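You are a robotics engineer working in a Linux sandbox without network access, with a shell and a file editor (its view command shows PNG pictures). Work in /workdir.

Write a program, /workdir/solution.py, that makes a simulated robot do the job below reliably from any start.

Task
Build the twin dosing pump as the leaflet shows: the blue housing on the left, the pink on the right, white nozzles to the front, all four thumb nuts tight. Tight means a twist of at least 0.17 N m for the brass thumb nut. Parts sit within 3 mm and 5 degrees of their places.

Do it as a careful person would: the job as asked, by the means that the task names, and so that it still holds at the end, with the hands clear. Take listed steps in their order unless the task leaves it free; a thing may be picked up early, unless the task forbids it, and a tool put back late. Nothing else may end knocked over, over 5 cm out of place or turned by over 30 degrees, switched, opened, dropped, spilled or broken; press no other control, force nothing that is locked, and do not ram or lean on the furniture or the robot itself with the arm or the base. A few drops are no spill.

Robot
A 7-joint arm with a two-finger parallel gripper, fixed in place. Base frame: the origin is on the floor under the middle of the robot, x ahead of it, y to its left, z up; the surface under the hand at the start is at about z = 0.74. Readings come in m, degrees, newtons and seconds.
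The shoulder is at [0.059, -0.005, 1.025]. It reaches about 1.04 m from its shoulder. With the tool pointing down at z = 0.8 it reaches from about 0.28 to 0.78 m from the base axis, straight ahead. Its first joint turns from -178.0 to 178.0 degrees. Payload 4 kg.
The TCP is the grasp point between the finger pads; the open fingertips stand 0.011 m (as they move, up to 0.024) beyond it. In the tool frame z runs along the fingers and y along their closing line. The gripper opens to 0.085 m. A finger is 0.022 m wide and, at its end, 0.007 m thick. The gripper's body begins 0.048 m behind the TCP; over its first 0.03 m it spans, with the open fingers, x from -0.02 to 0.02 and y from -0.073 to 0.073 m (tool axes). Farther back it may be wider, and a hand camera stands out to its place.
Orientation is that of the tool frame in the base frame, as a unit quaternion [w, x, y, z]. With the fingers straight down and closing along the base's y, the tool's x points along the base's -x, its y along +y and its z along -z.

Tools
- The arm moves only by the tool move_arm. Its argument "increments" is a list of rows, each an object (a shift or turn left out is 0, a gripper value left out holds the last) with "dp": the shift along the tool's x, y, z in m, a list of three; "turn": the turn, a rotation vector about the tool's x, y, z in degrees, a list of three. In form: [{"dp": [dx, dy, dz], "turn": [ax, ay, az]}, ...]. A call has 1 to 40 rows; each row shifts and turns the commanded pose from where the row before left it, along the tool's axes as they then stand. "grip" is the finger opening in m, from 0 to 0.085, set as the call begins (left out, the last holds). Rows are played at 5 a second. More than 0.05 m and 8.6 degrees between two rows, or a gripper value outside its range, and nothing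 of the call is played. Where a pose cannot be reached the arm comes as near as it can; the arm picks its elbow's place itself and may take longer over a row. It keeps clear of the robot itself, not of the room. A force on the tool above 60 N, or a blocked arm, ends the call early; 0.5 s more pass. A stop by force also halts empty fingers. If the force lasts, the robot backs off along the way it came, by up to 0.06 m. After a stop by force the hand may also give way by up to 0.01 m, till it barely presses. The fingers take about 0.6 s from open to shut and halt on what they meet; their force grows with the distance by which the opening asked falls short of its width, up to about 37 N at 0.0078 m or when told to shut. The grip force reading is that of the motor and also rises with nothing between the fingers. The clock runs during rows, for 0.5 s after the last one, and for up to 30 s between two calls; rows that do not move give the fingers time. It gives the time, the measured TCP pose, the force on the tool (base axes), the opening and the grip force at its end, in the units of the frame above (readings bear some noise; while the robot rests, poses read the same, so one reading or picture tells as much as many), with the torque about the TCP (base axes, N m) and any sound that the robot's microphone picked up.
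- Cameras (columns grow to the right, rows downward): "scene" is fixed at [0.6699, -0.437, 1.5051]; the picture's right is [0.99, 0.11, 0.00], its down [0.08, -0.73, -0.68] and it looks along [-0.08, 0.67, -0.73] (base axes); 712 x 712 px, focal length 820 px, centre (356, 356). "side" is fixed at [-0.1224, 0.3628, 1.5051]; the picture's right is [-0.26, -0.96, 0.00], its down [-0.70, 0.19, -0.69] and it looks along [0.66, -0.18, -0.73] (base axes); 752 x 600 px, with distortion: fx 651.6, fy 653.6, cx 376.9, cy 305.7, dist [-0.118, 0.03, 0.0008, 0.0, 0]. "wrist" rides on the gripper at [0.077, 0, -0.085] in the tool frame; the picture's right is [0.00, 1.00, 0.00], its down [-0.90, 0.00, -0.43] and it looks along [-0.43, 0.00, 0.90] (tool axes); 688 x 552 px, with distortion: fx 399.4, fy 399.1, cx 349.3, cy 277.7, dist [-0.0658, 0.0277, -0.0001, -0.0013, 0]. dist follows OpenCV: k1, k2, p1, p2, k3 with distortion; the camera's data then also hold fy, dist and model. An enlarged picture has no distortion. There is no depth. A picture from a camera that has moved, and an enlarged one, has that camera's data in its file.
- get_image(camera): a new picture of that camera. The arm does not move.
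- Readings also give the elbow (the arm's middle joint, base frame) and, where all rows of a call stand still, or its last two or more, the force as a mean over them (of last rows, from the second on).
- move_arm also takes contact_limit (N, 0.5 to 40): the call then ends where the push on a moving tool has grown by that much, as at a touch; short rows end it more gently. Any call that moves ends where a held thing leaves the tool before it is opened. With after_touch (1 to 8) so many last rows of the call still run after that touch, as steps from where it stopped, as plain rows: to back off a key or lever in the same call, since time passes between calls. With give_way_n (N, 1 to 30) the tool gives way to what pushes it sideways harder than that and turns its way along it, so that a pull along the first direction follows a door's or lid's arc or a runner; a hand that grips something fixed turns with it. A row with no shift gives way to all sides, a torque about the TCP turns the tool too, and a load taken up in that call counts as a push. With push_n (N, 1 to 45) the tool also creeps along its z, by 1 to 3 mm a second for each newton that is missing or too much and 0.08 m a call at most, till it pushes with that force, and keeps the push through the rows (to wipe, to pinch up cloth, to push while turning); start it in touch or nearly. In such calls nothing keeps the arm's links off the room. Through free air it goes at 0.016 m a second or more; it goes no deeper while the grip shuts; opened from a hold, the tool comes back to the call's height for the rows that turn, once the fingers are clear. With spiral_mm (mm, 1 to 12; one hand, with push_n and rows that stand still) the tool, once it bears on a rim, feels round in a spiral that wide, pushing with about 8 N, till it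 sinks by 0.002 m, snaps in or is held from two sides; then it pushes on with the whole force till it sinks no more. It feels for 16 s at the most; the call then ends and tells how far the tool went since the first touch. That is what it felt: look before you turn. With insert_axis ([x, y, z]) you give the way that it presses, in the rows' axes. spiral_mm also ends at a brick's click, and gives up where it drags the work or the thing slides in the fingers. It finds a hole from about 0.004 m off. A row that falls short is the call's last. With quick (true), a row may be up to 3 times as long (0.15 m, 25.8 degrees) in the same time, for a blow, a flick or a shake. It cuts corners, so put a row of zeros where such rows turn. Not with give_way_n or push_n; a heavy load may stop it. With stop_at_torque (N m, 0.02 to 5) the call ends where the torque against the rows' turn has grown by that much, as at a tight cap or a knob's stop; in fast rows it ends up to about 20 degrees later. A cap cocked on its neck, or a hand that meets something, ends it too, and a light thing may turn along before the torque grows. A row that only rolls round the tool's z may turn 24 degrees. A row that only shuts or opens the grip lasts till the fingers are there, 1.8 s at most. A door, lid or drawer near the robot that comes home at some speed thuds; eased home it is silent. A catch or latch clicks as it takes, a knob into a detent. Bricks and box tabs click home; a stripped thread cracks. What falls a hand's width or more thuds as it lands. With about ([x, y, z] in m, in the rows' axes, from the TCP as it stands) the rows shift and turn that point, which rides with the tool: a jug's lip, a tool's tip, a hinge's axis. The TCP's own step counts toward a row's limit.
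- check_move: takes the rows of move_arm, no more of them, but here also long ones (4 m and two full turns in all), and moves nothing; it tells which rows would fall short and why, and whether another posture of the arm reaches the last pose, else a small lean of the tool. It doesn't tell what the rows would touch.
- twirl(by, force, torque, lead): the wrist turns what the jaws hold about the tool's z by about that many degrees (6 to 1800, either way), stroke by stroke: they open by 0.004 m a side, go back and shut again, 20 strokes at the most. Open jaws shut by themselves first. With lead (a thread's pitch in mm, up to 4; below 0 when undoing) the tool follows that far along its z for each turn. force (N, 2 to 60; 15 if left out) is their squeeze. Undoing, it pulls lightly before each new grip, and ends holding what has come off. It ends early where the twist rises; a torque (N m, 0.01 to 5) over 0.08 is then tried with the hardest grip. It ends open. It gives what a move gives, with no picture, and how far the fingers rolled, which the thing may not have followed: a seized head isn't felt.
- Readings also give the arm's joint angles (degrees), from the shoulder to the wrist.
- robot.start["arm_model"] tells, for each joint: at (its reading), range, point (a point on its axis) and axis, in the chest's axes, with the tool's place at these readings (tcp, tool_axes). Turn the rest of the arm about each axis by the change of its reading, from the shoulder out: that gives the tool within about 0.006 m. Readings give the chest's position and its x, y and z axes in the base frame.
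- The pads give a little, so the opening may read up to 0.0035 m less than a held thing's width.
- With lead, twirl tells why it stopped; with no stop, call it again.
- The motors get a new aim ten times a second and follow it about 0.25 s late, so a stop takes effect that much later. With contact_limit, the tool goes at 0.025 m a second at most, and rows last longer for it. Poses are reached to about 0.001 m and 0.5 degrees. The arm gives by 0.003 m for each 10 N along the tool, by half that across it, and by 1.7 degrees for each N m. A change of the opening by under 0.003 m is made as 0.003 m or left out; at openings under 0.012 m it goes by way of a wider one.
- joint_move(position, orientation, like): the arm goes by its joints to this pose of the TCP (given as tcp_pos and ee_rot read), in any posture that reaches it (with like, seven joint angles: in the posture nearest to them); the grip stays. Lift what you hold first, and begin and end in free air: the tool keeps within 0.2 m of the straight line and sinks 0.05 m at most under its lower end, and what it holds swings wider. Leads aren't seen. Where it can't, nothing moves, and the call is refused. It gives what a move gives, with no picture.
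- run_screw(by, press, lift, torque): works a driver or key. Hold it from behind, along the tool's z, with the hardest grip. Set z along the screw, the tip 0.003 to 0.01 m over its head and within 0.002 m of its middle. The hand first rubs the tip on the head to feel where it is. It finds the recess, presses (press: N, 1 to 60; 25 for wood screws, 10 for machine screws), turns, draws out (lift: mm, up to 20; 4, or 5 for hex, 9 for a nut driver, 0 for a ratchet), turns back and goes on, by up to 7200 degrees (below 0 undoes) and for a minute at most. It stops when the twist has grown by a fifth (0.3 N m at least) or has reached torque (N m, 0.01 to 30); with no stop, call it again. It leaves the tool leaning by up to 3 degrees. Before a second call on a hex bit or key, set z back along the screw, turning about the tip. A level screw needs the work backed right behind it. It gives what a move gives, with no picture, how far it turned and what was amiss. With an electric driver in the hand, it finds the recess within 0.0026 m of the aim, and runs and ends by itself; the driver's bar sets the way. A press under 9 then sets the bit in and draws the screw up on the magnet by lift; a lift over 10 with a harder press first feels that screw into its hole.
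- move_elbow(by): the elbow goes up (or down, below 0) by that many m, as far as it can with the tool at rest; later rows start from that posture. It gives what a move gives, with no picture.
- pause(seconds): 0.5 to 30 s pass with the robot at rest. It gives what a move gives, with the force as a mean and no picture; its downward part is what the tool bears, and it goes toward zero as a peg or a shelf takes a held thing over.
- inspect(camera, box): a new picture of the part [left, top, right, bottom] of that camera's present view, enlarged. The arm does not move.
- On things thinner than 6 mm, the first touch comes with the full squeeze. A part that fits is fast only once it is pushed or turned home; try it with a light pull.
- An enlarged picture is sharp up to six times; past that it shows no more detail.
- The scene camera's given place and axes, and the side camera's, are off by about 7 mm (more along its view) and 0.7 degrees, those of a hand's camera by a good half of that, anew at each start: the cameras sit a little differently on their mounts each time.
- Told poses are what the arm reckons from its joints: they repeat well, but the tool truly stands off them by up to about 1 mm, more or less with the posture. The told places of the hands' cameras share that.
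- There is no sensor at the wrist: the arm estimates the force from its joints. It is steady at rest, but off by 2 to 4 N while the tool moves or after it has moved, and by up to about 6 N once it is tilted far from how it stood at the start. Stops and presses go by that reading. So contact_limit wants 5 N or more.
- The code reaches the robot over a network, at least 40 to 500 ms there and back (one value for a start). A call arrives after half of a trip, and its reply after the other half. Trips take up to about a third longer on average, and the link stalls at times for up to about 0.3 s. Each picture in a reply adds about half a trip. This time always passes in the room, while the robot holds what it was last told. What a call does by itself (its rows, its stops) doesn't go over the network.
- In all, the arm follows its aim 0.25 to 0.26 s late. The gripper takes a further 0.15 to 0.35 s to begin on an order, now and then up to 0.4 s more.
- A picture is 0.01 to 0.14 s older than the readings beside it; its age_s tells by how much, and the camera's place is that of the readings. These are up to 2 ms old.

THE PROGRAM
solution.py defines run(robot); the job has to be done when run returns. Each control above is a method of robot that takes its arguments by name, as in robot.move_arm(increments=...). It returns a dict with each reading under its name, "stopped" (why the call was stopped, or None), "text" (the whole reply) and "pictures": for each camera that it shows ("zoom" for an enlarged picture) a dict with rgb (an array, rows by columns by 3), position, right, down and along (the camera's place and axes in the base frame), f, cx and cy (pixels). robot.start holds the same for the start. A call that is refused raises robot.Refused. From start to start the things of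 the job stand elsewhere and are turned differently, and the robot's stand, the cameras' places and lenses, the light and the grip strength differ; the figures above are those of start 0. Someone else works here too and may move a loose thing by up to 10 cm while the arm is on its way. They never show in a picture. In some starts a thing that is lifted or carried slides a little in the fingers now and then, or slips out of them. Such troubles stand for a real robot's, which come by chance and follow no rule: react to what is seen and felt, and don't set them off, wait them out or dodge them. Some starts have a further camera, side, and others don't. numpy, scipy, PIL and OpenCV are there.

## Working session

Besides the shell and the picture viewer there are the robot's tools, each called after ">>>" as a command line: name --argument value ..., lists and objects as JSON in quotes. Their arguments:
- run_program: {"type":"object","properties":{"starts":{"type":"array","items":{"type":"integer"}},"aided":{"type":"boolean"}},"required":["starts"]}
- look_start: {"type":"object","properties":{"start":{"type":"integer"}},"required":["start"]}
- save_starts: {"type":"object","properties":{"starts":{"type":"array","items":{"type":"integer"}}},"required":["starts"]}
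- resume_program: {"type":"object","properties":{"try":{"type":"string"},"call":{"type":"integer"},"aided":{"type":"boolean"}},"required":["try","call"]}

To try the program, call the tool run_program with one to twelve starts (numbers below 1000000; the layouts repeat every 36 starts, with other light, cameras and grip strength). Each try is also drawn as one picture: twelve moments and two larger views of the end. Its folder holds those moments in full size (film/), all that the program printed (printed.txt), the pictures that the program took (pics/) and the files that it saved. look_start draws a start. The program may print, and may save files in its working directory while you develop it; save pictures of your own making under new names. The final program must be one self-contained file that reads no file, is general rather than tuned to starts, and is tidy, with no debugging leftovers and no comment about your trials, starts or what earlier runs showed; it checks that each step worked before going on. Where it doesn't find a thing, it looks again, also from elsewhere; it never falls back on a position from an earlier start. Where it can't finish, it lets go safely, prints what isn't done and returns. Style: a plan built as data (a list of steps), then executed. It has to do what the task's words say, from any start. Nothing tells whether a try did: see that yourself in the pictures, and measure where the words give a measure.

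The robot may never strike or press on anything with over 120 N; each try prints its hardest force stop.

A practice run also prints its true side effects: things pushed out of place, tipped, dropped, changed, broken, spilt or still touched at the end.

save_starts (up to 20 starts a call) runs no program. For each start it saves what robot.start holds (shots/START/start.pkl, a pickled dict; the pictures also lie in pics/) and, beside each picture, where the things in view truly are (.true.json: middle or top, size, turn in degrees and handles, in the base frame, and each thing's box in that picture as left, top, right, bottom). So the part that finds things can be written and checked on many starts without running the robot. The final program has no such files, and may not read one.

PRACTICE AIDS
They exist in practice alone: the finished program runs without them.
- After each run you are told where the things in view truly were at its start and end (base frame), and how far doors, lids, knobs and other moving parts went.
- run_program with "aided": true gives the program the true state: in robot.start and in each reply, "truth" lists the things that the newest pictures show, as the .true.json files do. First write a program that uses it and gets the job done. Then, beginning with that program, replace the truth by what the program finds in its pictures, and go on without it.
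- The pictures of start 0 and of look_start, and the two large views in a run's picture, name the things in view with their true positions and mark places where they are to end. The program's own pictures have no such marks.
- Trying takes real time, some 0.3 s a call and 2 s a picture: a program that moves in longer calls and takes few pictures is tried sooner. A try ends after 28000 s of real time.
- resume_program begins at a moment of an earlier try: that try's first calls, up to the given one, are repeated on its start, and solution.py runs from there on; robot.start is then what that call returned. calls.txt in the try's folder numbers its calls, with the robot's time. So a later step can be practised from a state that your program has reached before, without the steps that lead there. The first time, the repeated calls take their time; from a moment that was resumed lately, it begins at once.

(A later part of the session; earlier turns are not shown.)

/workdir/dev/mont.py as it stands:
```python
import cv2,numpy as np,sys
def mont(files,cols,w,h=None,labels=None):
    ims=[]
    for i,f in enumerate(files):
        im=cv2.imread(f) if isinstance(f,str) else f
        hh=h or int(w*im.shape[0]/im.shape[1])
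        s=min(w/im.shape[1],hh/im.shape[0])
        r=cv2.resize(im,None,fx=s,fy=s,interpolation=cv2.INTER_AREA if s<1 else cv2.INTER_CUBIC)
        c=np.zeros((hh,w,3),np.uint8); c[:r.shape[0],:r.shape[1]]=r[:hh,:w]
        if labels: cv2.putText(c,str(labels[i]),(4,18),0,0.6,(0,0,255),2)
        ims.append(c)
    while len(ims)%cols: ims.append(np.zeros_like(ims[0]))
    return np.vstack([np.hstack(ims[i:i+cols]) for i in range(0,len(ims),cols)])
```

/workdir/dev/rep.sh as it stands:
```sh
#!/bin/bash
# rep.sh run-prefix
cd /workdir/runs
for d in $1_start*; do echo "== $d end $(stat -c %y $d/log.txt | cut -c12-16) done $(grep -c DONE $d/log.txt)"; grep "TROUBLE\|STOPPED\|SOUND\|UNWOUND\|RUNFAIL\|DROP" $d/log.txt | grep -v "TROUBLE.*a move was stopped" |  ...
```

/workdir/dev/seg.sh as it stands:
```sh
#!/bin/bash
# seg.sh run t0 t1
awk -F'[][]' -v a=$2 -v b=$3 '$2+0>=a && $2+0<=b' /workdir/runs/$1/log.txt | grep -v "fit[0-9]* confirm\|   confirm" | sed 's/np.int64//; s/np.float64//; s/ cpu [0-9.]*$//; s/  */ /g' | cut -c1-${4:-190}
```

>>> run_program --starts '[3,7,8,10,11,12,13,15,16,17,19,24]'

```text
start 3: the program ran to its end; ended at 903 s after 619 calls; force stops 0; side effects: none; picture: runs/022_start3/film.png
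truly, at the start (base frame, m): pump drive middle [0.442, 0.28, 0.796], turned 126.0 degrees; rotor middle [0.308, 0.421, 0.759], turned -45.0 degrees; roller middle [0.278, 0.61, 0.752], turned 30.0 degrees; roller middle [0.295, 0.474, 0.752], turned -76.0 degrees; roller middle [0.198, 0.395, 0.748], turned 40.0 degrees; roller middle [0.163, 0.435, 0.748], turned 101.0 degrees; roller cage middle [0.368, 0.481, 0.751], turned -45.0 degrees; blue pump housing middle [0.409, 0.557, 0.775], turned -45.0 degrees; rotor middle [0.594, 0.16, 0.759], turned -50.0 degrees; roller middle [0.656, 0.132, 0.752], turned -151.0 degrees; roller middle [0.599, 0.008, 0.748], turned -129.0 degrees; roller middle [0.655, 0.077, 0.752], turned -142.0 degrees; roller middle [0.719, 0.056, 0.752], turned -169.0 degrees; roller cage middle [0.66, 0.215, 0.751], turned -50.0 degrees; pink pump housing middle [0.74, 0.248, 0.775], turned -50.0 degrees; brass thumb nut middle [0.301, 0.583, 0.75], turned -45.0 degrees
truly, at the end (base frame, m): pump drive middle [0.442, 0.28, 0.796], turned 126.0 degrees; rotor middle [0.409, 0.326, 0.812], turned -55.0 degrees; roller middle [0.424, 0.336, 0.813], turned 54.0 degrees; roller middle [0.398, 0.341, 0.813], turned -105.0 degrees; roller middle [0.419, 0.311, 0.813], turned 5.0 degrees; roller middle [0.394, 0.315, 0.813], turned 147.0 degrees; roller cage middle [0.409, 0.326, 0.828], turned -55.0 degrees; blue pump housing middle [0.479, 0.237, 0.824], turned 126.0 degrees; rotor middle [0.475, 0.235, 0.812], turned -54.0 degrees; roller middle [0.465, 0.25, 0.813], turned -127.0 degrees; roller middle [0.461, 0.225, 0.813], turned -106.0 degrees; roller middle [0.486, 0.221, 0.813], turned -121.0 degrees; roller middle [0.49, 0.246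, 0.813], turned 140.0 degrees; roller cage middle [0.476, 0.236, 0.828], turned -54.0 degrees; pink pump housing middle [0.412, 0.328, 0.824], turned 126.0 degrees; brass thumb nut middle [0.435, 0.241, 0.853], turned -129.0 degrees
skipped back thumb nut on the right the back thumb nut on the right did not go on

start 7: the program ran to its end; ended at 894 s after 643 calls; force stops 0; side effects: none; picture: runs/022_start7/film.png
truly, at the start (base frame, m): pump drive middle [0.53, 0.241, 0.796], turned -94.0 degrees; rotor middle [0.378, 0.35, 0.759], turned -45.0 degrees; roller middle [0.372, 0.618, 0.752], turned -175.0 degrees; roller middle [0.256, 0.334, 0.748], turned -129.0 degrees; roller middle [0.281, 0.52, 0.752], turned -147.0 degrees; roller middle [0.315, 0.43, 0.752], turned -31.0 degrees; roller cage middle [0.438, 0.41, 0.751], turned -45.0 degrees; blue pump housing middle [0.48, 0.487, 0.775], turned -45.0 degrees; rotor middle [0.651, 0.026, 0.759], turned -32.0 degrees; roller middle [0.843, 0.021, 0.752], turned 129.0 degrees; roller middle [0.8, -0.032, 0.752], turned 92.0 degrees; roller middle [0.73, 0.001, 0.752], turned 110.0 degrees; roller middle [0.728, 0.058, 0.752], turned 62.0 degrees; roller cage middle [0.696, 0.098, 0.751], turned -32.0 degrees; pink pump housing middle [0.762, 0.155, 0.775], turned -32.0 degrees; brass thumb nut middle [0.377, 0.541, 0.75], turned -101.0 degrees
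truly, at the end (base frame, m): pump drive middle [0.53, 0.241, 0.796], turned -94.0 degrees; rotor middle [0.534, 0.297, 0.812], turned -94.0 degrees; roller middle [0.509, 0.186, 0.813], turned 84.0 degrees; roller middle [0.535, 0.315, 0.813], turned 167.0 degrees; roller middle [0.515, 0.299, 0.813], turned 47.0 degrees; roller middle [0.533, 0.28, 0.813], turned -116.0 degrees; roller cage middle [0.533, 0.298, 0.828], turned -94.0 degrees; blue pump housing middle [0.4, 0.309, 0.784], turned -112.0 degrees; rotor middle [0.526, 0.185, 0.812], turned -93.0 degrees; roller middle [0.544, 0.184, 0.813], turned 43.0 degrees; roller middle [0.528, 0.203, 0.813], turned 107.0 degrees; roller middle [0.526, 0.167, 0.813], turned 106.0 degrees; roller middle [0.551, 0.296, 0.813], turned 125.0 degrees; roller cage middle [0.526, 0.185, 0.828], turned -2.0 degrees; pink pump housing middle [0.522, 0.186, 0.824], turned -93.0 degrees; brass thumb nut middle [0.553, 0.155, 0.853], turned 150.0 degrees
skipped blue housing gone

start 8: the program ran to its end; ended at 813 s after 647 calls; force stops 0; side effects: none; picture: runs/022_start8/film.png
truly, at the start (base frame, m): pump drive middle [0.401, -0.265, 0.796], turned 157.0 degrees; rotor middle [0.415, -0.07, 0.759], turned -90.0 degrees; roller middle [0.316, -0.002, 0.748], turned -43.0 degrees; roller middle [0.449, 0.077, 0.752], turned 3.0 degrees; roller middle [0.506, 0.113, 0.752], turned -38.0 degrees; roller middle [0.393, 0.094, 0.752], turned 180.0 degrees; roller cage middle [0.5, -0.07, 0.751], turned -90.0 degrees; blue pump housing middle [0.583, -0.045, 0.775], turned -90.0 degrees; rotor middle [0.448, -0.433, 0.759], turned -98.0 degrees; roller middle [0.559, -0.636, 0.752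], turned -34.0 degrees; roller middle [0.301, -0.566, 0.748], turned 59.0 degrees; roller middle [0.35, -0.589, 0.748], turned -122.0 degrees; roller middle [0.338, -0.517, 0.748], turned 129.0 degrees; roller cage middle [0.532, -0.445, 0.751], turned -98.0 degrees; pink pump housing middle [0.611, -0.48, 0.775], turned -98.0 degrees; brass thumb nut middle [0.525, 0.05, 0.75], turned -90.0 degrees
truly, at the end (base frame, m): pump drive middle [0.401, -0.265, 0.796], turned 157.0 degrees; rotor middle [0.349, -0.244, 0.812], turned -113.0 degrees; roller middle [0.459, -0.272, 0.813], turned -84.0 degrees; roller middle [0.332, -0.237, 0.813], turned -122.0 degrees; roller middle [0.342, -0.26, 0.813], turned -152.0 degrees; roller middle [0.366, -0.251, 0.813], turned 45.0 degrees; roller cage middle [0.349, -0.244, 0.828], turned -113.0 degrees; blue pump housing middle [0.454, -0.283, 0.824], turned 157.0 degrees; rotor middle [0.452, -0.288, 0.812], turned -23.0 degrees; roller middle [0.356, -0.227, 0.813], turned 26.0 degrees; roller middle [0.445, -0.304, 0.813], turned 70.0 degrees; roller middle [0.468, -0.295, 0.813], turned 169.0 degrees; roller middle [0.436, -0.281, 0.813], turned 75.0 degrees; roller cage middle [0.452, -0.288, 0.828], turned -113.0 degrees; pink pump housing middle [0.351, -0.239, 0.824], turned 157.0 degrees; brass thumb nut middle [0.489, -0.272, 0.853], turned 161.0 degrees

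start 10: the program ran to its end; ended at 1000 s after 643 calls; force stops 0; side effects: none; picture: runs/022_start10/film.png
truly, at the start (base frame, m): pump drive middle [0.385, -0.224, 0.796], turned -63.0 degrees; rotor middle [0.365, -0.02, 0.759], turned -90.0 degrees; roller middle [0.356, 0.159, 0.752], turned -46.0 degrees; roller middle [0.555, 0.163, 0.752], turned 121.0 degrees; roller middle [0.488, 0.159, 0.752], turned -101.0 degrees; roller middle [0.418, 0.03, 0.752], turned 79.0 degrees; roller cage middle [0.45, -0.02, 0.751], turned -90.0 degrees; blue pump housing middle [0.533, 0.005, 0.775], turned -90.0 degrees; rotor middle [0.365, -0.42, 0.759], turned -90.0 degrees; roller middle [0.274, -0.451, 0.748], turned -50.0 degrees; roller middle [0.351, -0.569, 0.752], turned -36.0 degrees; roller middle [0.574, -0.592, 0.752], turned -155.0 degrees; roller middle [0.249, -0.499, 0.748], turned -140.0 degrees; roller cage middle [0.45, -0.42, 0.751], turned -90.0 degrees; pink pump housing middle [0.533, -0.445, 0.775], turned -90.0 degrees; brass thumb nut middle [0.501, 0.106, 0.75], turned -177.0 degrees
truly, at the end (base frame, m): pump drive middle [0.385, -0.224, 0.796], turned -63.0 degrees; rotor middle [0.36, -0.174, 0.812], turned -155.0 degrees; roller middle [0.376, -0.167, 0.813], turned -161.0 degrees; roller middle [0.394, -0.283, 0.813], turned -27.0 degrees; roller middle [0.426, -0.266, 0.813], turned 162.0 degrees; roller middle [0.368, -0.191, 0.813], turned 106.0 degrees; roller cage middle [0.36, -0.175, 0.828], turned -155.0 degrees; blue pump housing middle [0.356, -0.176, 0.824], turned -64.0 degrees; rotor middle [0.41, -0.275, 0.812], turned -63.0 degrees; roller middle [0.352, -0.159, 0.813], turned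 37.0 degrees; roller middle [0.418, -0.291, 0.813], turned 46.0 degrees; roller middle [0.402, -0.258, 0.813], turned 90.0 degrees; roller middle [0.343, -0.182, 0.813], turned -131.0 degrees; roller cage middle [0.41, -0.275, 0.828], turned -63.0 degrees; pink pump housing middle [0.406, -0.276, 0.824], turned -63.0 degrees; brass thumb nut middle [0.322, -0.161, 0.853], turned 71.0 degrees

start 11: the program ran to its end; ended at 1004 s after 754 calls; force stops 1, the hardest at 60 N; side effects: none; picture: runs/022_start11/film.png
truly, at the start (base frame, m): pump drive middle [0.419, -0.277, 0.796], turned -64.0 degrees; rotor middle [0.365, -0.07, 0.759], turned -90.0 degrees; roller middle [0.396, 0.153, 0.748], turned 121.0 degrees; roller middle [0.325, 0.118, 0.752], turned -165.0 degrees; roller middle [0.492, 0.121, 0.752], turned 0.0 degrees; roller middle [0.348, -0.007, 0.752], turned 149.0 degrees; roller cage middle [0.45, -0.07, 0.751], turned -90.0 degrees; blue pump housing middle [0.533, -0.045, 0.775], turned -90.0 degrees; rotor middle [0.365, -0.47, 0.759], turned -90.0 degrees; roller middle [0.258, -0.556, 0.748], turned 111.0 degrees; roller middle [0.357, -0.641, 0.752], turned -135.0 degrees; roller middle [0.477, -0.557, 0.752], turned 63.0 degrees; roller middle [0.342, -0.578, 0.752], turned 35.0 degrees; roller cage middle [0.45, -0.47, 0.751], turned -90.0 degrees; pink pump housing middle [0.533, -0.495, 0.775], turned -90.0 degrees; brass thumb nut middle [0.462, 0.034, 0.75], turned -163.0 degrees
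truly, at the end (base frame, m): pump drive middle [0.419, -0.277, 0.796], turned -64.0 degrees; rotor middle [0.395, -0.227, 0.812], turned -155.0 degrees; roller middle [0.427, -0.335, 0.813], turned -7.0 degrees; roller middle [0.387, -0.211, 0.813], turned -68.0 degrees; roller middle [0.459, -0.32, 0.813], turned -67.0 degrees; roller middle [0.402, -0.243, 0.813], turned 179.0 degrees; roller cage middle [0.395, -0.227, 0.828], turned -155.0 degrees; blue pump housing middle [0.39, -0.228, 0.824], turned -65.0 degrees; rotor middle [0.443, -0.327, 0.812], turned -64.0 degrees; roller middle [0.378, -0.234, 0.813], turned 141.0 degrees; roller middle [0.435, -0.311, 0.813], turned -34.0 degrees; roller middle [0.411, -0.219, 0.813], turned 57.0 degrees; roller middle [0.451, -0.344, 0.813], turned 92.0 degrees; roller cage middle [0.442, -0.328, 0.828], turned -64.0 degrees; pink pump housing middle [0.439, -0.33, 0.824], turned -64.0 degrees; brass thumb nut middle [0.356, -0.213, 0.853], turned 100.0 degrees

start 12: the program ran to its end; ended at 792 s after 677 calls; force stops 0; side effects: none; picture: runs/022_start12/film.png
truly, at the start (base frame, m): pump drive middle [0.443, -0.189, 0.796], turned -17.0 degrees; rotor middle [0.411, 0.036, 0.759], turned -92.0 degrees; roller middle [0.491, 0.091, 0.752], turned -85.0 degrees; roller middle [0.559, 0.186, 0.752], turned -112.0 degrees; roller middle [0.477, 0.19, 0.752], turned -23.0 degrees; roller middle [0.557, 0.228, 0.752], turned 84.0 degrees; roller cage middle [0.496, 0.032, 0.751], turned -92.0 degrees; blue pump housing middle [0.58, 0.054, 0.775], turned -92.0 degrees; rotor middle [0.414, -0.361, 0.759], turned -87.0 degrees; roller middle [0.365, -0.539, 0.748], turned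 69.0 degrees; roller middle [0.441, -0.409, 0.752], turned 152.0 degrees; roller middle [0.317, -0.402, 0.748], turned 75.0 degrees; roller middle [0.39, -0.415, 0.752], turned 146.0 degrees; roller cage middle [0.499, -0.356, 0.751], turned -87.0 degrees; pink pump housing middle [0.583, -0.377, 0.775], turned -87.0 degrees; brass thumb nut middle [0.525, 0.151, 0.75], turned -92.0 degrees
truly, at the end (base frame, m): pump drive middle [0.443, -0.189, 0.796], turned -17.0 degrees; rotor middle [0.496, -0.206, 0.812], turned -107.0 degrees; roller middle [0.383, -0.19, 0.813], turned -104.0 degrees; roller middle [0.501, -0.189, 0.813], turned -143.0 degrees; roller middle [0.479, -0.201, 0.813], turned -158.0 degrees; roller middle [0.491, -0.223, 0.813], turned 92.0 degrees; roller cage middle [0.497, -0.206, 0.828], turned -107.0 degrees; blue pump housing middle [0.388, -0.177, 0.824], turned -17.0 degrees; rotor middle [0.389, -0.173, 0.812], turned -17.0 degrees; roller middle [0.513, -0.211, 0.813], turned -156.0 degrees; roller middle [0.406, -0.178, 0.813], turned 89.0 degrees; roller middle [0.371, -0.168, 0.813], turned 31.0 degrees; roller middle [0.393, -0.155, 0.813], turned 121.0 degrees; roller cage middle [0.389, -0.173, 0.828], turned -107.0 degrees; pink pump housing middle [0.495, -0.21, 0.824], turned -17.0 degrees; brass thumb nut middle [0.425, -0.154, 0.853], turned 171.0 degrees

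start 13: the program ran to its end; ended at 1065 s after 659 calls; force stops 0; side effects: none; picture: runs/022_start13/film.png
truly, at the start (base frame, m): pump drive middle [0.438, 0.287, 0.796], turned 6.0 degrees; rotor middle [0.308, 0.421, 0.759], turned -45.0 degrees; roller middle [0.249, 0.544, 0.752], turned -55.0 degrees; roller middle [0.272, 0.457, 0.752], turned 40.0 degrees; roller middle [0.184, 0.422, 0.748], turned -142.0 degrees; roller middle [0.196, 0.477, 0.752], turned -82.0 degrees; roller cage middle [0.368, 0.481, 0.751], turned -45.0 degrees; blue pump housing middle [0.409, 0.557, 0.775], turned -45.0 degrees; rotor middle [0.59, 0.138, 0.759], turned -45.0 degrees; roller middle [0.699, 0.09, 0.752], turned 140.0 degrees; roller middle [0.803, 0.098, 0.752], turned 82.0 degrees; roller middle [0.701, 0.016, 0.752], turned -113.0 degrees; roller middle [0.609, -0.021, 0.748], turned 148.0 degrees; roller cage middle [0.651, 0.198, 0.751], turned -45.0 degrees; pink pump housing middle [0.727, 0.239, 0.775], turned -45.0 degrees; brass thumb nut middle [0.301, 0.583, 0.75], turned -45.0 degrees
truly, at the end (base frame, m): pump drive middle [0.438, 0.286, 0.796], turned 6.0 degrees; rotor middle [0.383, 0.28, 0.812], turned -84.0 degrees; roller middle [0.385, 0.263, 0.813], turned -117.0 degrees; roller middle [0.401, 0.282, 0.813], turned 76.0 degrees; roller middle [0.365, 0.279, 0.813], turned -125.0 degrees; roller middle [0.382, 0.298, 0.813], turned 9.0 degrees; roller cage middle [0.384, 0.281, 0.828], turned -84.0 degrees; blue pump housing middle [0.383, 0.276, 0.824], turned 6.0 degrees; rotor middle [0.494, 0.292, 0.812], turned 5.0 degrees; roller middle [0.496, 0.274, 0.813], turned 100.0 degrees; roller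 middle [0.493, 0.31, 0.813], turned 87.0 degrees; roller middle [0.477, 0.291, 0.813], turned -17.0 degrees; roller middle [0.513, 0.294, 0.813], turned -114.0 degrees; roller cage middle [0.495, 0.292, 0.828], turned 5.0 degrees; pink pump housing middle [0.495, 0.287, 0.824], turned 6.0 degrees; brass thumb nut middle [0.358, 0.249, 0.853], turned -159.0 degrees

start 15: the program ran to its end; ended at 724 s after 448 calls; force stops 0; side effects: none; picture: runs/022_start15/film.png
truly, at the start (base frame, m): pump drive middle [0.452, 0.26, 0.796], turned 21.0 degrees; rotor middle [0.272, 0.385, 0.759], turned -45.0 degrees; roller middle [0.163, 0.554, 0.752], turned 42.0 degrees; roller middle [0.16, 0.369, 0.748], turned -11.0 degrees; roller middle [0.135, 0.525, 0.752], turned 80.0 degrees; roller middle [0.19, 0.539, 0.752], turned -33.0 degrees; roller cage middle [0.332, 0.445, 0.751], turned -45.0 degrees; blue pump housing middle [0.374, 0.522, 0.775], turned -45.0 degrees; rotor middle [0.56, 0.106, 0.759], turned -44.0 degrees; roller middle [0.534, -0.029, 0.748], turned -22.0 degrees; roller middle [0.668, 0.005, 0.752], turned -72.0 degrees; roller middle [0.714, 0.004, 0.752], turned -110.0 degrees; roller middle [0.573, -0.046, 0.748], turned -118.0 degrees; roller cage middle [0.619, 0.168, 0.751], turned -44.0 degrees; pink pump housing middle [0.694, 0.21, 0.775], turned -44.0 degrees; brass thumb nut middle [0.265, 0.548, 0.75], turned -45.0 degrees
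truly, at the end (base frame, m): pump drive middle [0.452, 0.26, 0.796], turned 21.0 degrees; rotor middle [0.399, 0.241, 0.812], turned -70.0 degrees; roller middle [0.497, 0.296, 0.813], turned -129.0 degrees; roller middle [0.416, 0.247, 0.813], turned 26.0 degrees; roller middle [0.565, -0.053, 0.748], turned -165.0 degrees; roller middle [0.393, 0.257, 0.813], turned -111.0 degrees; roller cage middle [0.332, 0.445, 0.751], turned -45.0 degrees; blue pump housing middle [0.374, 0.522, 0.775], turned -45.0 degrees; rotor middle [0.504, 0.28, 0.812], turned 23.0 degrees; roller middle [0.382, 0.234, 0.813], turned 87.0 degrees; roller middle [0.522, 0.287, 0.813], turned 40.0 degrees; roller middle [0.488, 0.273, 0.813], turned 1.0 degrees; roller middle [0.405, 0.224, 0.813], turned -77.0 degrees; roller cage middle [0.619, 0.168, 0.751], turned -44.0 degrees; pink pump housing middle [0.694, 0.21, 0.775], turned -44.0 degrees; brass thumb nut middle [0.265, 0.548, 0.75], turned -45.0 degrees
skipped roller 4 of the right rotor the roller 4 of the right rotor did not go on

start 16: the program ran to its end; ended at 760 s after 653 calls; force stops 0; side effects: none; picture: runs/022_start16/film.png
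truly, at the start (base frame, m): pump drive middle [0.447, -0.163, 0.796], turned -51.0 degrees; rotor middle [0.415, 0.03, 0.759], turned -90.0 degrees; roller middle [0.535, 0.209, 0.752], turned -1.0 degrees; roller middle [0.495, 0.199, 0.752], turned 104.0 degrees; roller middle [0.447, 0.155, 0.752], turned 5.0 degrees; roller middle [0.592, 0.115, 0.752], turned 55.0 degrees; roller cage middle [0.5, 0.03, 0.751], turned -90.0 degrees; blue pump housing middle [0.583, 0.055, 0.775], turned -90.0 degrees; rotor middle [0.41, -0.369, 0.759], turned -87.0 degrees; roller middle [0.306, -0.441, 0.748], turned 76.0 degrees; roller middle [0.582, -0.546, 0.752], turned 38.0 degrees; roller middle [0.305, -0.409, 0.748], turned 89.0 degrees; roller middle [0.355, -0.518, 0.748], turned 175.0 degrees; roller cage middle [0.495, -0.364, 0.751], turned -87.0 degrees; pink pump housing middle [0.579, -0.385, 0.775], turned -87.0 degrees; brass thumb nut middle [0.525, 0.15, 0.75], turned -90.0 degrees
truly, at the end (base frame, m): pump drive middle [0.446, -0.163, 0.796], turned -51.0 degrees; rotor middle [0.411, -0.119, 0.812], turned -141.0 degrees; roller middle [0.496, -0.196, 0.813], turned -87.0 degrees; roller middle [0.426, -0.107, 0.813], turned 14.0 degrees; roller middle [0.423, -0.133, 0.813], turned 25.0 degrees; roller middle [0.4, -0.105, 0.813], turned 2.0 degrees; roller cage middle [0.412, -0.119, 0.828], turned -141.0 degrees; blue pump housing middle [0.408, -0.122, 0.824], turned -51.0 degrees; rotor middle [0.481, -0.207, 0.812], turned -51.0 degrees; roller middle [0.493, -0.221, 0.813], turned 172.0 degrees; roller middle [0.467, -0.219, 0.813], turned 17.0 degrees; roller middle [0.397, -0.13, 0.813], turned 106.0 degrees; roller middle [0.471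, -0.193, 0.813], turned -135.0 degrees; roller cage middle [0.481, -0.207, 0.828], turned -51.0 degrees; pink pump housing middle [0.478, -0.21, 0.824], turned -52.0 degrees; brass thumb nut middle [0.372, -0.115, 0.853], turned 164.0 degrees

start 17: the program ran to its end; ended at 797 s after 658 calls; force stops 0; side effects: none; picture: runs/022_start17/film.png
truly, at the start (base frame, m): pump drive middle [0.423, -0.144, 0.796], turned 172.0 degrees; rotor middle [0.415, 0.08, 0.759], turned -90.0 degrees; roller middle [0.47, 0.203, 0.752], turned 64.0 degrees; roller middle [0.32, 0.192, 0.748], turned -121.0 degrees; roller middle [0.486, 0.242, 0.752], turned -46.0 degrees; roller middle [0.447, 0.304, 0.748], turned 168.0 degrees; roller cage middle [0.5, 0.08, 0.751], turned -90.0 degrees; blue pump housing middle [0.583, 0.105, 0.775], turned -90.0 degrees; rotor middle [0.421, -0.308, 0.759], turned -91.0 degrees; roller middle [0.417, -0.472, 0.752], turned 100.0 degrees; roller middle [0.51, -0.456, 0.752], turned -69.0 degrees; roller middle [0.351, -0.358, 0.748], turned 86.0 degrees; roller middle [0.539, -0.391, 0.752], turned 80.0 degrees; roller cage middle [0.506, -0.309, 0.751], turned -91.0 degrees; pink pump housing middle [0.589, -0.335, 0.775], turned -91.0 degrees; brass thumb nut middle [0.525, 0.2, 0.75], turned -90.0 degrees
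truly, at the end (base frame, m): pump drive middle [0.423, -0.144, 0.796], turned 171.0 degrees; rotor middle [0.368, -0.136, 0.812], turned -97.0 degrees; roller middle [0.481, -0.135, 0.813], turned 32.0 degrees; roller middle [0.35, -0.134, 0.813], turned 100.0 degrees; roller middle [0.366, -0.154, 0.813], turned -56.0 degrees; roller middle [0.37, -0.119, 0.813], turned 41.0 degrees; roller cage middle [0.368, -0.137, 0.828], turned -97.0 degrees; blue pump housing middle [0.479, -0.148, 0.824], turned 171.0 degrees; rotor middle [0.479, -0.153, 0.812], turned -8.0 degrees; roller middle [0.386, -0.139, 0.813], turned 61.0 degrees; roller middle [0.476, -0.171, 0.813], turned -41.0 degrees; roller middle [0.461, -0.151, 0.813], turned -10.0 degrees; roller middle [0.497, -0.155, 0.813], turned 74.0 degrees; roller cage middle [0.479, -0.153, 0.828], turned -98.0 degrees; pink pump housing middle [0.369, -0.132, 0.824], turned 171.0 degrees; brass thumb nut middle [0.4, -0.112, 0.853], turned 163.0 degrees

start 19: the program ran to its end; ended at 386 s after 328 calls; force stops 0; side effects: none; picture: runs/022_start19/film.png
truly, at the start (base frame, m): pump drive middle [0.551, 0.045, 0.796], turned -163.0 degrees; rotor middle [0.469, 0.279, 0.759], turned -90.0 degrees; roller middle [0.451, 0.409, 0.752], turned -14.0 degrees; roller middle [0.435, 0.455, 0.752], turned 3.0 degrees; roller middle [0.489, 0.357, 0.752], turned 90.0 degrees; roller middle [0.576, 0.433, 0.752], turned -162.0 degrees; roller cage middle [0.554, 0.279, 0.751], turned -90.0 degrees; blue pump housing middle [0.637, 0.305, 0.775], turned -90.0 degrees; rotor middle [0.479, -0.109, 0.759], turned -94.0 degrees; roller middle [0.406, -0.271, 0.748], turned -109.0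 degrees; roller middle [0.529, -0.298, 0.752], turned -168.0 degrees; roller middle [0.607, -0.288, 0.752], turned -147.0 degrees; roller middle [0.676, -0.301, 0.752], turned 32.0 degrees; roller cage middle [0.563, -0.115, 0.751], turned -94.0 degrees; pink pump housing middle [0.645, -0.145, 0.775], turned -94.0 degrees; brass thumb nut middle [0.578, 0.399, 0.75], turned -90.0 degrees
truly, at the end (base frame, m): pump drive middle [0.551, 0.045, 0.796], turned -163.0 degrees; rotor middle [0.497, 0.029, 0.812], turned -73.0 degrees; roller middle [0.451, 0.409, 0.752], turned -14.0 degrees; roller middle [0.435, 0.455, 0.752], turned 3.0 degrees; roller middle [0.588, 0.057, 0.813], turned -29.0 degrees; roller middle [0.465, 0.282, 0.752], turned -111.0 degrees; roller cage middle [0.554, 0.279, 0.751], turned -90.0 degrees; blue pump housing middle [0.637, 0.305, 0.775], turned -90.0 degrees; rotor middle [0.605, 0.062, 0.812], turned -73.0 degrees; roller middle [0.406, -0.271, 0.748], turned -109.0 degrees; roller middle [0.529, -0.298, 0.752], turned -168.0 degrees; roller middle [0.622, 0.068, 0.813], turned 172.0 degrees; roller middle [0.611, 0.045, 0.813], turned -95.0 degrees; roller cage middle [0.563, -0.115, 0.751], turned -94.0 degrees; pink pump housing middle [0.645, -0.145, 0.775], turned -94.0 degrees; brass thumb nut middle [0.578, 0.399, 0.75], turned -90.0 degrees
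skipped roller 4 of the left rotor the roller 4 of the left rotor did not go on

start 24: the program ran to its end; ended at 870 s after 664 calls; force stops 0; side effects: none; picture: runs/022_start24/film.png
truly, at the start (base frame, m): pump drive middle [0.472, -0.147, 0.796], turned 175.0 degrees; rotor middle [0.415, 0.03, 0.759], turned -90.0 degrees; roller middle [0.321, 0.138, 0.748], turned -141.0 degrees; roller middle [0.48, 0.198, 0.752], turned -120.0 degrees; roller middle [0.329, 0.068, 0.748], turned 173.0 degrees; roller middle [0.517, 0.208, 0.752], turned -154.0 degrees; roller cage middle [0.5, 0.03, 0.751], turned -90.0 degrees; blue pump housing middle [0.583, 0.055, 0.775], turned -90.0 degrees; rotor middle [0.415, -0.37, 0.759], turned -90.0 degrees; roller middle [0.354, -0.51, 0.748], turned -27.0 degrees; roller middle [0.357, -0.459, 0.748], turned 117.0 degrees; roller middle [0.39, -0.524, 0.752], turned 87.0 degrees; roller middle [0.446, -0.529, 0.752], turned 5.0 degrees; roller cage middle [0.5, -0.37, 0.751], turned -90.0 degrees; pink pump housing middle [0.583, -0.395, 0.775], turned -90.0 degrees; brass thumb nut middle [0.525, 0.131, 0.75], turned -63.0 degrees
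truly, at the end (base frame, m): pump drive middle [0.472, -0.147, 0.796], turned 175.0 degrees; rotor middle [0.528, -0.153, 0.812], turned -95.0 degrees; roller middle [0.53, -0.135, 0.813], turned 172.0 degrees; roller middle [0.547, -0.155, 0.813], turned 114.0 degrees; roller middle [0.511, -0.151, 0.813], turned 63.0 degrees; roller middle [0.399, -0.141, 0.813], turned 45.0 degrees; roller cage middle [0.529, -0.153, 0.828], turned -96.0 degrees; blue pump housing middle [0.529, -0.147, 0.824], turned 174.0 degrees; rotor middle [0.417, -0.142, 0.812], turned -6.0 degrees; roller middle [0.435, -0.144, 0.813], turned 121.0 degrees; roller middle [0.527, -0.171, 0.813], turned -134.0 degrees; roller middle [0.415, -0.16, 0.813], turned 118.0 degrees; roller middle [0.418, -0.124, 0.813], turned 75.0 degrees; roller cage middle [0.417, -0.142, 0.828], turned -96.0 degrees; pink pump housing middle [0.417, -0.137, 0.824], turned 174.0 degrees; brass thumb nut middle [0.559, -0.127, 0.853], turned -159.0 degrees
```

```bash
cd /workdir/dev; ./rep.sh 022 10
```

```text
== 022_start10 end 20:45 done 18
[461.7] the roller 2 of the right rotor did not go on
[475.2] the roller 2 of the right rotor did not go on
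[866.8] the back thumb nut on the left did not go on
== 022_start11 end 20:43 done 18
[267.0] UNWOUND [20.2, 33.4, 32.8, 114.1, -155.0, -47.4, 59.7] [-27.8, 18.7, 3.2, 70.2, -1.0, 91.0, 1.3]
[755.8] STOPPED stopped in row 5: the held thing left the tool [-1.4, 2.1, -2.3] 0.0 [0.5396, 0.0302, 0.8031]
[755.8] RUNFAIL [ 0.19 -0.32 0.23 0.01 -0.07 0.05] [4.2, 40.0, 1.3, 98.3, -1.3, 41.7, 5.5] 4.09387627422592 [ 0. 41.8] stopped in row 5: the held thing left the tool
[759.2] DROP thumb nut [540.34 29.93 774.31] rel drive [-224.89 241. 34.57]
[819.3] the back thumb nut on the left did not go on
[933.6] the thumb nut is not where it was
[949.0] the thumb nut is not where it was
== 022_start12 end 20:40 done 18
[618.4] the front thumb nut on the left did not go on
== 022_start13 end 20:45 done 18
[385.7] UNWOUND [74.6, 41.1, 15.0, 92.9, -157.6, -65.3, 52.4] [45.0, 18.8, -0.5, 70.0, 0.1, 91.1, 0.1]
[444.5] the roller is not where it was
[892.8] the back thumb nut on the left did not go on
== 022_start15 end 20:34 done 9
[652.8] the roller 4 of the right rotor did not go on
[667.9] the roller 4 of the right rotor did not go on
[683.0] the roller 4 of the right rotor did not go on
[698.1] the roller 4 of the right rotor did not go on
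== 022_start16 end 20:38 done 18
[9.9] UNWOUND [120.3, -45.2, 79.0, 91.1, 44.6, 96.9, 141.0] [-5.7, 18.8, 2.4, 70.1, -0.8, 91.2, 0.7]
[369.5] the roller is not where it was
== 022_start17 end 20:40 done 18
[9.2] UNWOUND [-44.8, 39.8, -92.6, 85.3, 39.9, 95.1, 135.6] [3.7, 18.9, 0.0, 69.9, -0.1, 91.3, 0.4]
[174.1] the roller 1 of the left rotor did not go on
[554.8] the cage of the right rotor did not go on
== 022_start19 end 20:23 done 5
[323.5] the roller 4 of the left rotor did not go on
[333.9] UNWOUND [1.9, 24.2, 8.5, 118.3, -80.8, 25.5, 107.4] [9.0, 18.8, 2.1, 70.0, -0.7, 91.3, 0.9]
[344.7] the roller 4 of the left rotor did not go on
[355.3] the roller 4 of the left rotor did not go on
[365.8] the roller 4 of the left rotor did not go on
== 022_start24 end 20:42 done 18
== 022_start3 end 20:41 done 17
[847.9] the back thumb nut on the right did not go on
[858.8] the back thumb nut on the right did not go on
[869.8] the back thumb nut on the right did not go on
[880.5] the back thumb nut on the right did not go on
== 022_start7 end 20:39 done 15
[613.8] STOPPED stopped in row 14: the held thing left the tool [-0.3, 0.1, -2.2] 0.0 [0.4834, 0.2523, 0.9496]
[613.8] RUNFAIL [ 0.06 -0.51 -0. -0.14 -0.07 0.01] [19.6, 30.5, -17.6, 85.4, 9.8, 65.0, 2.3] 10.35811035894389 [ 0.18 64.33] stopped in row 14: the held thing left the to
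[616.1] DROP blue housing [483.25 253.27 875. ] rel drive [ -8.4 -46.79 135.03]
[686.3] no blue housing was found
[689.9] gone
[692.2] gone
[790.2] the front thumb nut on the right did not go on
[836.5] STOPPED stopped in row 4: the held thing left the tool [0.1, -1.0, -1.3] 0.0 [0.837, 0.1068, 0.9048]
[836.5] RUNFAIL [ 526.61 -317.75 113.69 -0.24 -0.18 -37.63] [7.5, 63.1, -1.3, 29.7, 1.4, 69.2, 0.0] -13.85559958780513 [24.13 12.53] stopped in row 4: the held thing left
[838.7] DROP thumb nut [843.61 108.67 877.68] rel drive [113.49 321.7 137.91]
== 022_start8 end 20:40 done 18
[587.6] the thumb nut is not where it was
```

```bash
cd /workdir/dev; ./seg.sh 022_start15 630 670 150 | grep -v "look_at"; echo; ./seg.sh 022_start19 300 346 150 | grep -v "look_at"; echo;  ./seg.sh 022_start3 836 860 150 | grep -v "look_at"
```

```text
[631.4] set_grip 0 -> 13.9 38.6 N [-0.7, 1.7, 0.3]
[633.4] fit126 locate_held roller [-0.28 0.05 -0.37 -0.02 -1.39 -0.02] 0.25/59 [132.3 529.4 773.8] -2.5
[633.4] fit127 locate_held roller [-0.05 0.03 0.83 0.35 0.81 0.98] 0.70/54 [140.9 519.8 767.9] -0.8
[643.5] fit128 locate_held roller [ 0.68 0.02 -1.03 0. 0.4 0.01] 0.81/52 [508. 294.1 876.7] 142.7
[643.5] fit129 follow_drive drive [ 0.24 -0.31 0.03 -0. 0. -0.12] 0.55/170 [452.4 260.8 739.9] 20.7
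[643.5] fit130 follow_part shape [ 0.08 0.18 0.03 -0.03 0. -0.04] 0.76/84 [504.7 280.7 797. ] 22.3
[647.6] fit131 locate_held roller [ 0.17 -0.09 -0.16 0.13 0.12 0.37] 0.88/52 [513.6 260.4 834.8] 142.0
[652.8] feel left 8.0 [0.0, 0.6, 0.9] STOP
[652.8] landed roller 4 of the right rotor Landing(yaw=(120), drop=10.5, cost=(5.175991680845583)) 7.98 [0.0, 0.6, 0.9]
[652.8] TROUBLE in do the roller 4 of the right rotor did not go on
[658.5] fit132 locate_held roller [ 0.29 -0.33 -0.99 0.36 -0.96 1.01] 0.85/53 [498.3 296.7 875.4] 156.7
[658.5] fit133 follow_drive drive [-0.19 0.17 0.08 -0. 0. -0. ] 0.53/152 [452.2 260.9 739.9] 20.7
[658.5] fit134 follow_part shape [ 0.06 -0.11 -0.03 0. 0. 0.22] 0.73/94 [504.6 280.7 797. ] 22.6
[662.7] fit135 locate_held roller [0.06 0.03 0.73 0.05 1.48 0.16] 0.88/52 [511.7 263.6 832.9] 157.5
[667.9] feel left 8.5 [-0.4, 1.0, 0.5] STOP
[667.9] landed roller 4 of the right rotor Landing(yaw=(135), drop=10.5, cost=(5.233394827665334)) 8.55 [-0.4, 1.0, 0.5]
[667.9] TROUBLE in do the roller 4 of the right rotor did not go on

[308.2] feel left 0.8 [2.5, 0.7, 2.3] 
[310.2] set_grip 0 -> 13.7 40.2 N [2.5, 0.6, 2.3]
[311.8] fit88 locate_held roller [-0.26 0.8 -0.04 0.13 0.04 0.16] 0.59/59 [574.6 433.3 774.7] 1.5
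[311.8] fit89 locate_held roller [-0.09 0.66 -0.17 0.42 -1.57 1.02] 0.44/57 [573.9 431.1 766. ] 0.3
[316.6] fit90 locate_held roller [ 0.01 0.01 0.01 0.01 -0.04 0.01] 0.47/58 [568.6 61.2 874.2] -43.9
[316.6] fit91 locate_held roller [ 0.6 -0.06 -0.13 -0.04 2.28 -0.12] 0.66/56 [562.2 57.3 870.2] -44.9
[316.6] fit92 follow_drive drive [ 0.17 0.03 -0. 0. 0.01 -0.07] 0.83/180 [549.7 45.9 739.9] -163.2
[316.6] fit93 follow_part shape [ 0.02 0.31 -0.01 -0.01 -0.01 0.21] 0.67/394 [603.4 62.3 796.9] -163.8
[319.5] fit94 locate_held roller [ 0.52 0.24 -0.48 -0.32 0.66 -1.03] 0.81/53 [598.8 79.1 833.9] -43.5
[323.5] feel left 9.0 [1.5, -1.1, 1.6] STOP
[323.5] landed roller 4 of the left rotor Landing(yaw=(120), drop=10.5, cost=4.377776484757495) 9.02 [1.5, -1.1, 1.6]
[323.5] TROUBLE in do the roller 4 of the left rotor did not go on
[333.9] UNWOUND [1.9, 24.2, 8.5, 118.3, -80.8, 25.5, 107.4] [9.0, 18.8, 2.1, 70.0, -0.7, 91.3, 0.9]
[338.8] fit95 locate_held roller [ 1.19 0.11 -1.17 0.01 -0.01 0.03] 1.00/51 [607.3 46.8 876.2] 30.9
[338.8] fit96 follow_drive drive [ 0.1 0.23 -0.04 -0. 0. 0.04] 0.69/159 [549.8 46.1 739.8] -163.1
[338.8] fit97 follow_part shape [-0.35 0.16 -0.02 0.01 -0. 0.46] 0.76/74 [603.2 62.7 796.8] -163.3
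[341.0] fit98 locate_held roller [ 0.13 0.03 -0.18 -0.03 0. -0.1 ] 0.98/51 [597.8 80.1 833.4] 31.8
[344.7] feel left 10.9 [1.1, 0.5, 2.1] STOP
[344.7] landed roller 4 of the left rotor Landing(yaw=(195), drop=10.5, cost=(5.724002862110968)) 10.86 [1.1, 0.5, 2.1]
[344.7] TROUBLE in do the roller 4 of the left rotor did not go on

[837.0] fit180 locate_held thumb nut [ 0.81 -0.02 -0.38 -0.21 0.04 -0.18] 0.98/88 [296.2 473.3 774.5] 59.9
[841.5] fit181 locate_held thumb nut [ 0.1 -0.04 -0.14 0.02 0. -0.03] 0.99/88 [399.2 305.1 875.2] 141.1
[841.5] fit182 follow_drive drive [ 0.39 -0.25 0.05 0. 0. -0.01] 0.46/48 [442.6 278.1 739.8] 126.2
[841.5] fit183 follow_drive shape [-0.72 0.49 -0.18 -0.01 -0. -0.04] 0.46/395 [441.9 278.6 739.6] 126.2
[844.5] fit184 locate_held thumb nut [-0.03 0.03 0.04 -0.11 -0.02 0.01] 0.94/88 [369.9 329.5 857.5] 141.1
[847.9] feel left 6.3 [-1.9, -1.0, 3.5] STOP
[847.9] landed back thumb nut on the right Landing(yaw=(15), drop=0, cost=0.04102926269968407) 4.74 [-1.9, -1.0, 3.5]
[847.9] TROUBLE in do the back thumb nut on the right did not go on
[852.5] fit185 locate_held thumb nut [ 0.07 -0.04 -0.08 0.14 0.23 0.01] 0.98/88 [400.1 305. 875. ] 141.1
[852.5] fit186 follow_drive drive [ 0.12 -0.12 0.06 -0. 0. 0.01] 0.50/48 [442.7 278. 739.8] 126.2
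[855.3] fit187 locate_held thumb nut [-0.02 0.03 0.03 -0.14 0.02 -0.04] 0.97/88 [369.6 329.1 857.3] 141.1
[858.8] feel left 5.9 [-1.3, -0.9, 2.7] STOP
[858.8] landed back thumb nut on the right Landing(yaw=(15), drop=0, cost=0.04138310012302554) 4.37 [-1.3, -0.9, 2.7]
[858.8] TROUBLE in do the back thumb nut on the right did not go on
```

```bash
cd /workdir/dev; python3 -c "
from mont import mont
import cv2
R='/workdir/runs/022_start'
cv2.imwrite('m2.png',mont([R+'7/drop1.jpg',R+'7/dropz1.jpg',R+'7/drop2.jpg',R+'7/dropz2.jpg',R+'11/drop1.jpg',R+'11/dropz1.jpg'],2,640))"
```

```text
Traceback (most recent call last):
  File "<string>", line 5, in <module>
    cv2.imwrite('m2.png',mont([R+'7/drop1.jpg',R+'7/dropz1.jpg',R+'7/drop2.jpg',R+'7/dropz2.jpg',R+'11/drop1.jpg',R+'11/dropz1.jpg'],2,640))
                         ~~~~^^^^^^^^^^^^^^^^^^^^^^^^^^^^^^^^^^^^^^^^^^^^^^^^^^^^^^^^^^^^^^^^^^^^^^^^^^^^^^^^^^^^^^^^^^^^^^^^^^^^^^^^^^^^^^
  File "/workdir/dev/mont.py", line 13, in mont
    return np.vstack([np.hstack(ims[i:i+cols]) for i in range(0,len(ims),cols)])
                      ~~~~~~~~~^^^^^^^^^^^^^^^
ValueError: all the input array dimensions except for the concatenation axis must match exactly, but along dimension 0, the array at index 0 has size 513 and the array at index 1 has size 509
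```

View /workdir/dev/m2.png

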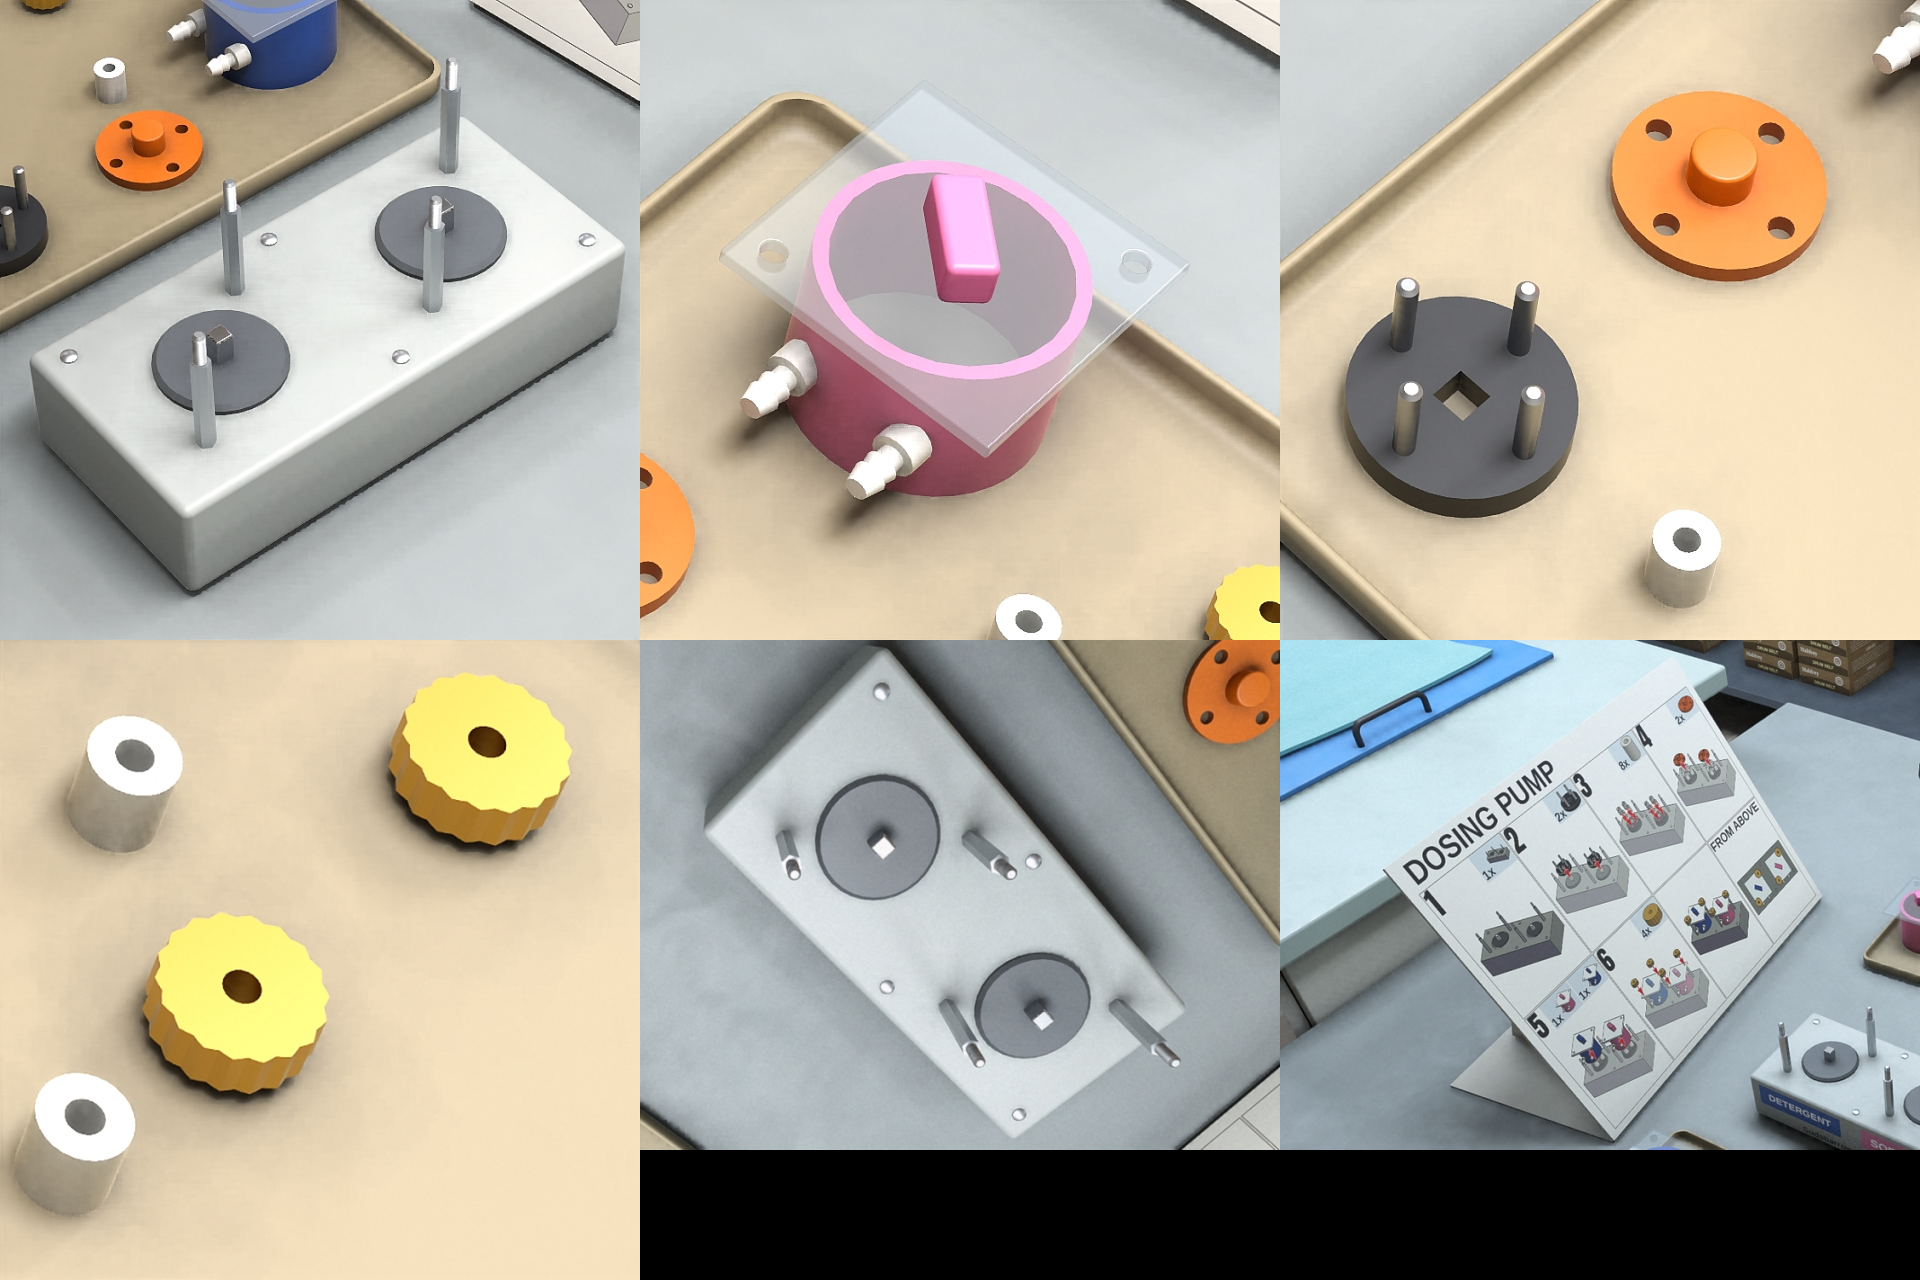

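```bash
cd /workdir/dev; python3 -c "
from mont import mont
import cv2
R='/workdir/runs/022_start'
cv2.imwrite('m2.png',mont([R+'7/drop1.jpg',R+'7/drop2.jpg',R+'11/drop1.jpg',R+'7/dropz1.jpg',R+'7/dropz2.jpg',R+'11/dropz1.jpg'],3,560,450))
cv2.imwrite('m1.png',mont([R+'15/fit126.jpg',R+'15/fit127.jpg',R+'15/fit131.jpg',R+'19/fit088.jpg',R+'19/fit091.jpg',R+'19/fit098.jpg',R+'3/fit182.jpg',R+'3/fit186.jpg',R+'3/fit187.jpg'],3,520,416,labels=[126,127,131,88,91,98,182,186,187]))"
```

```text
(no output)
```

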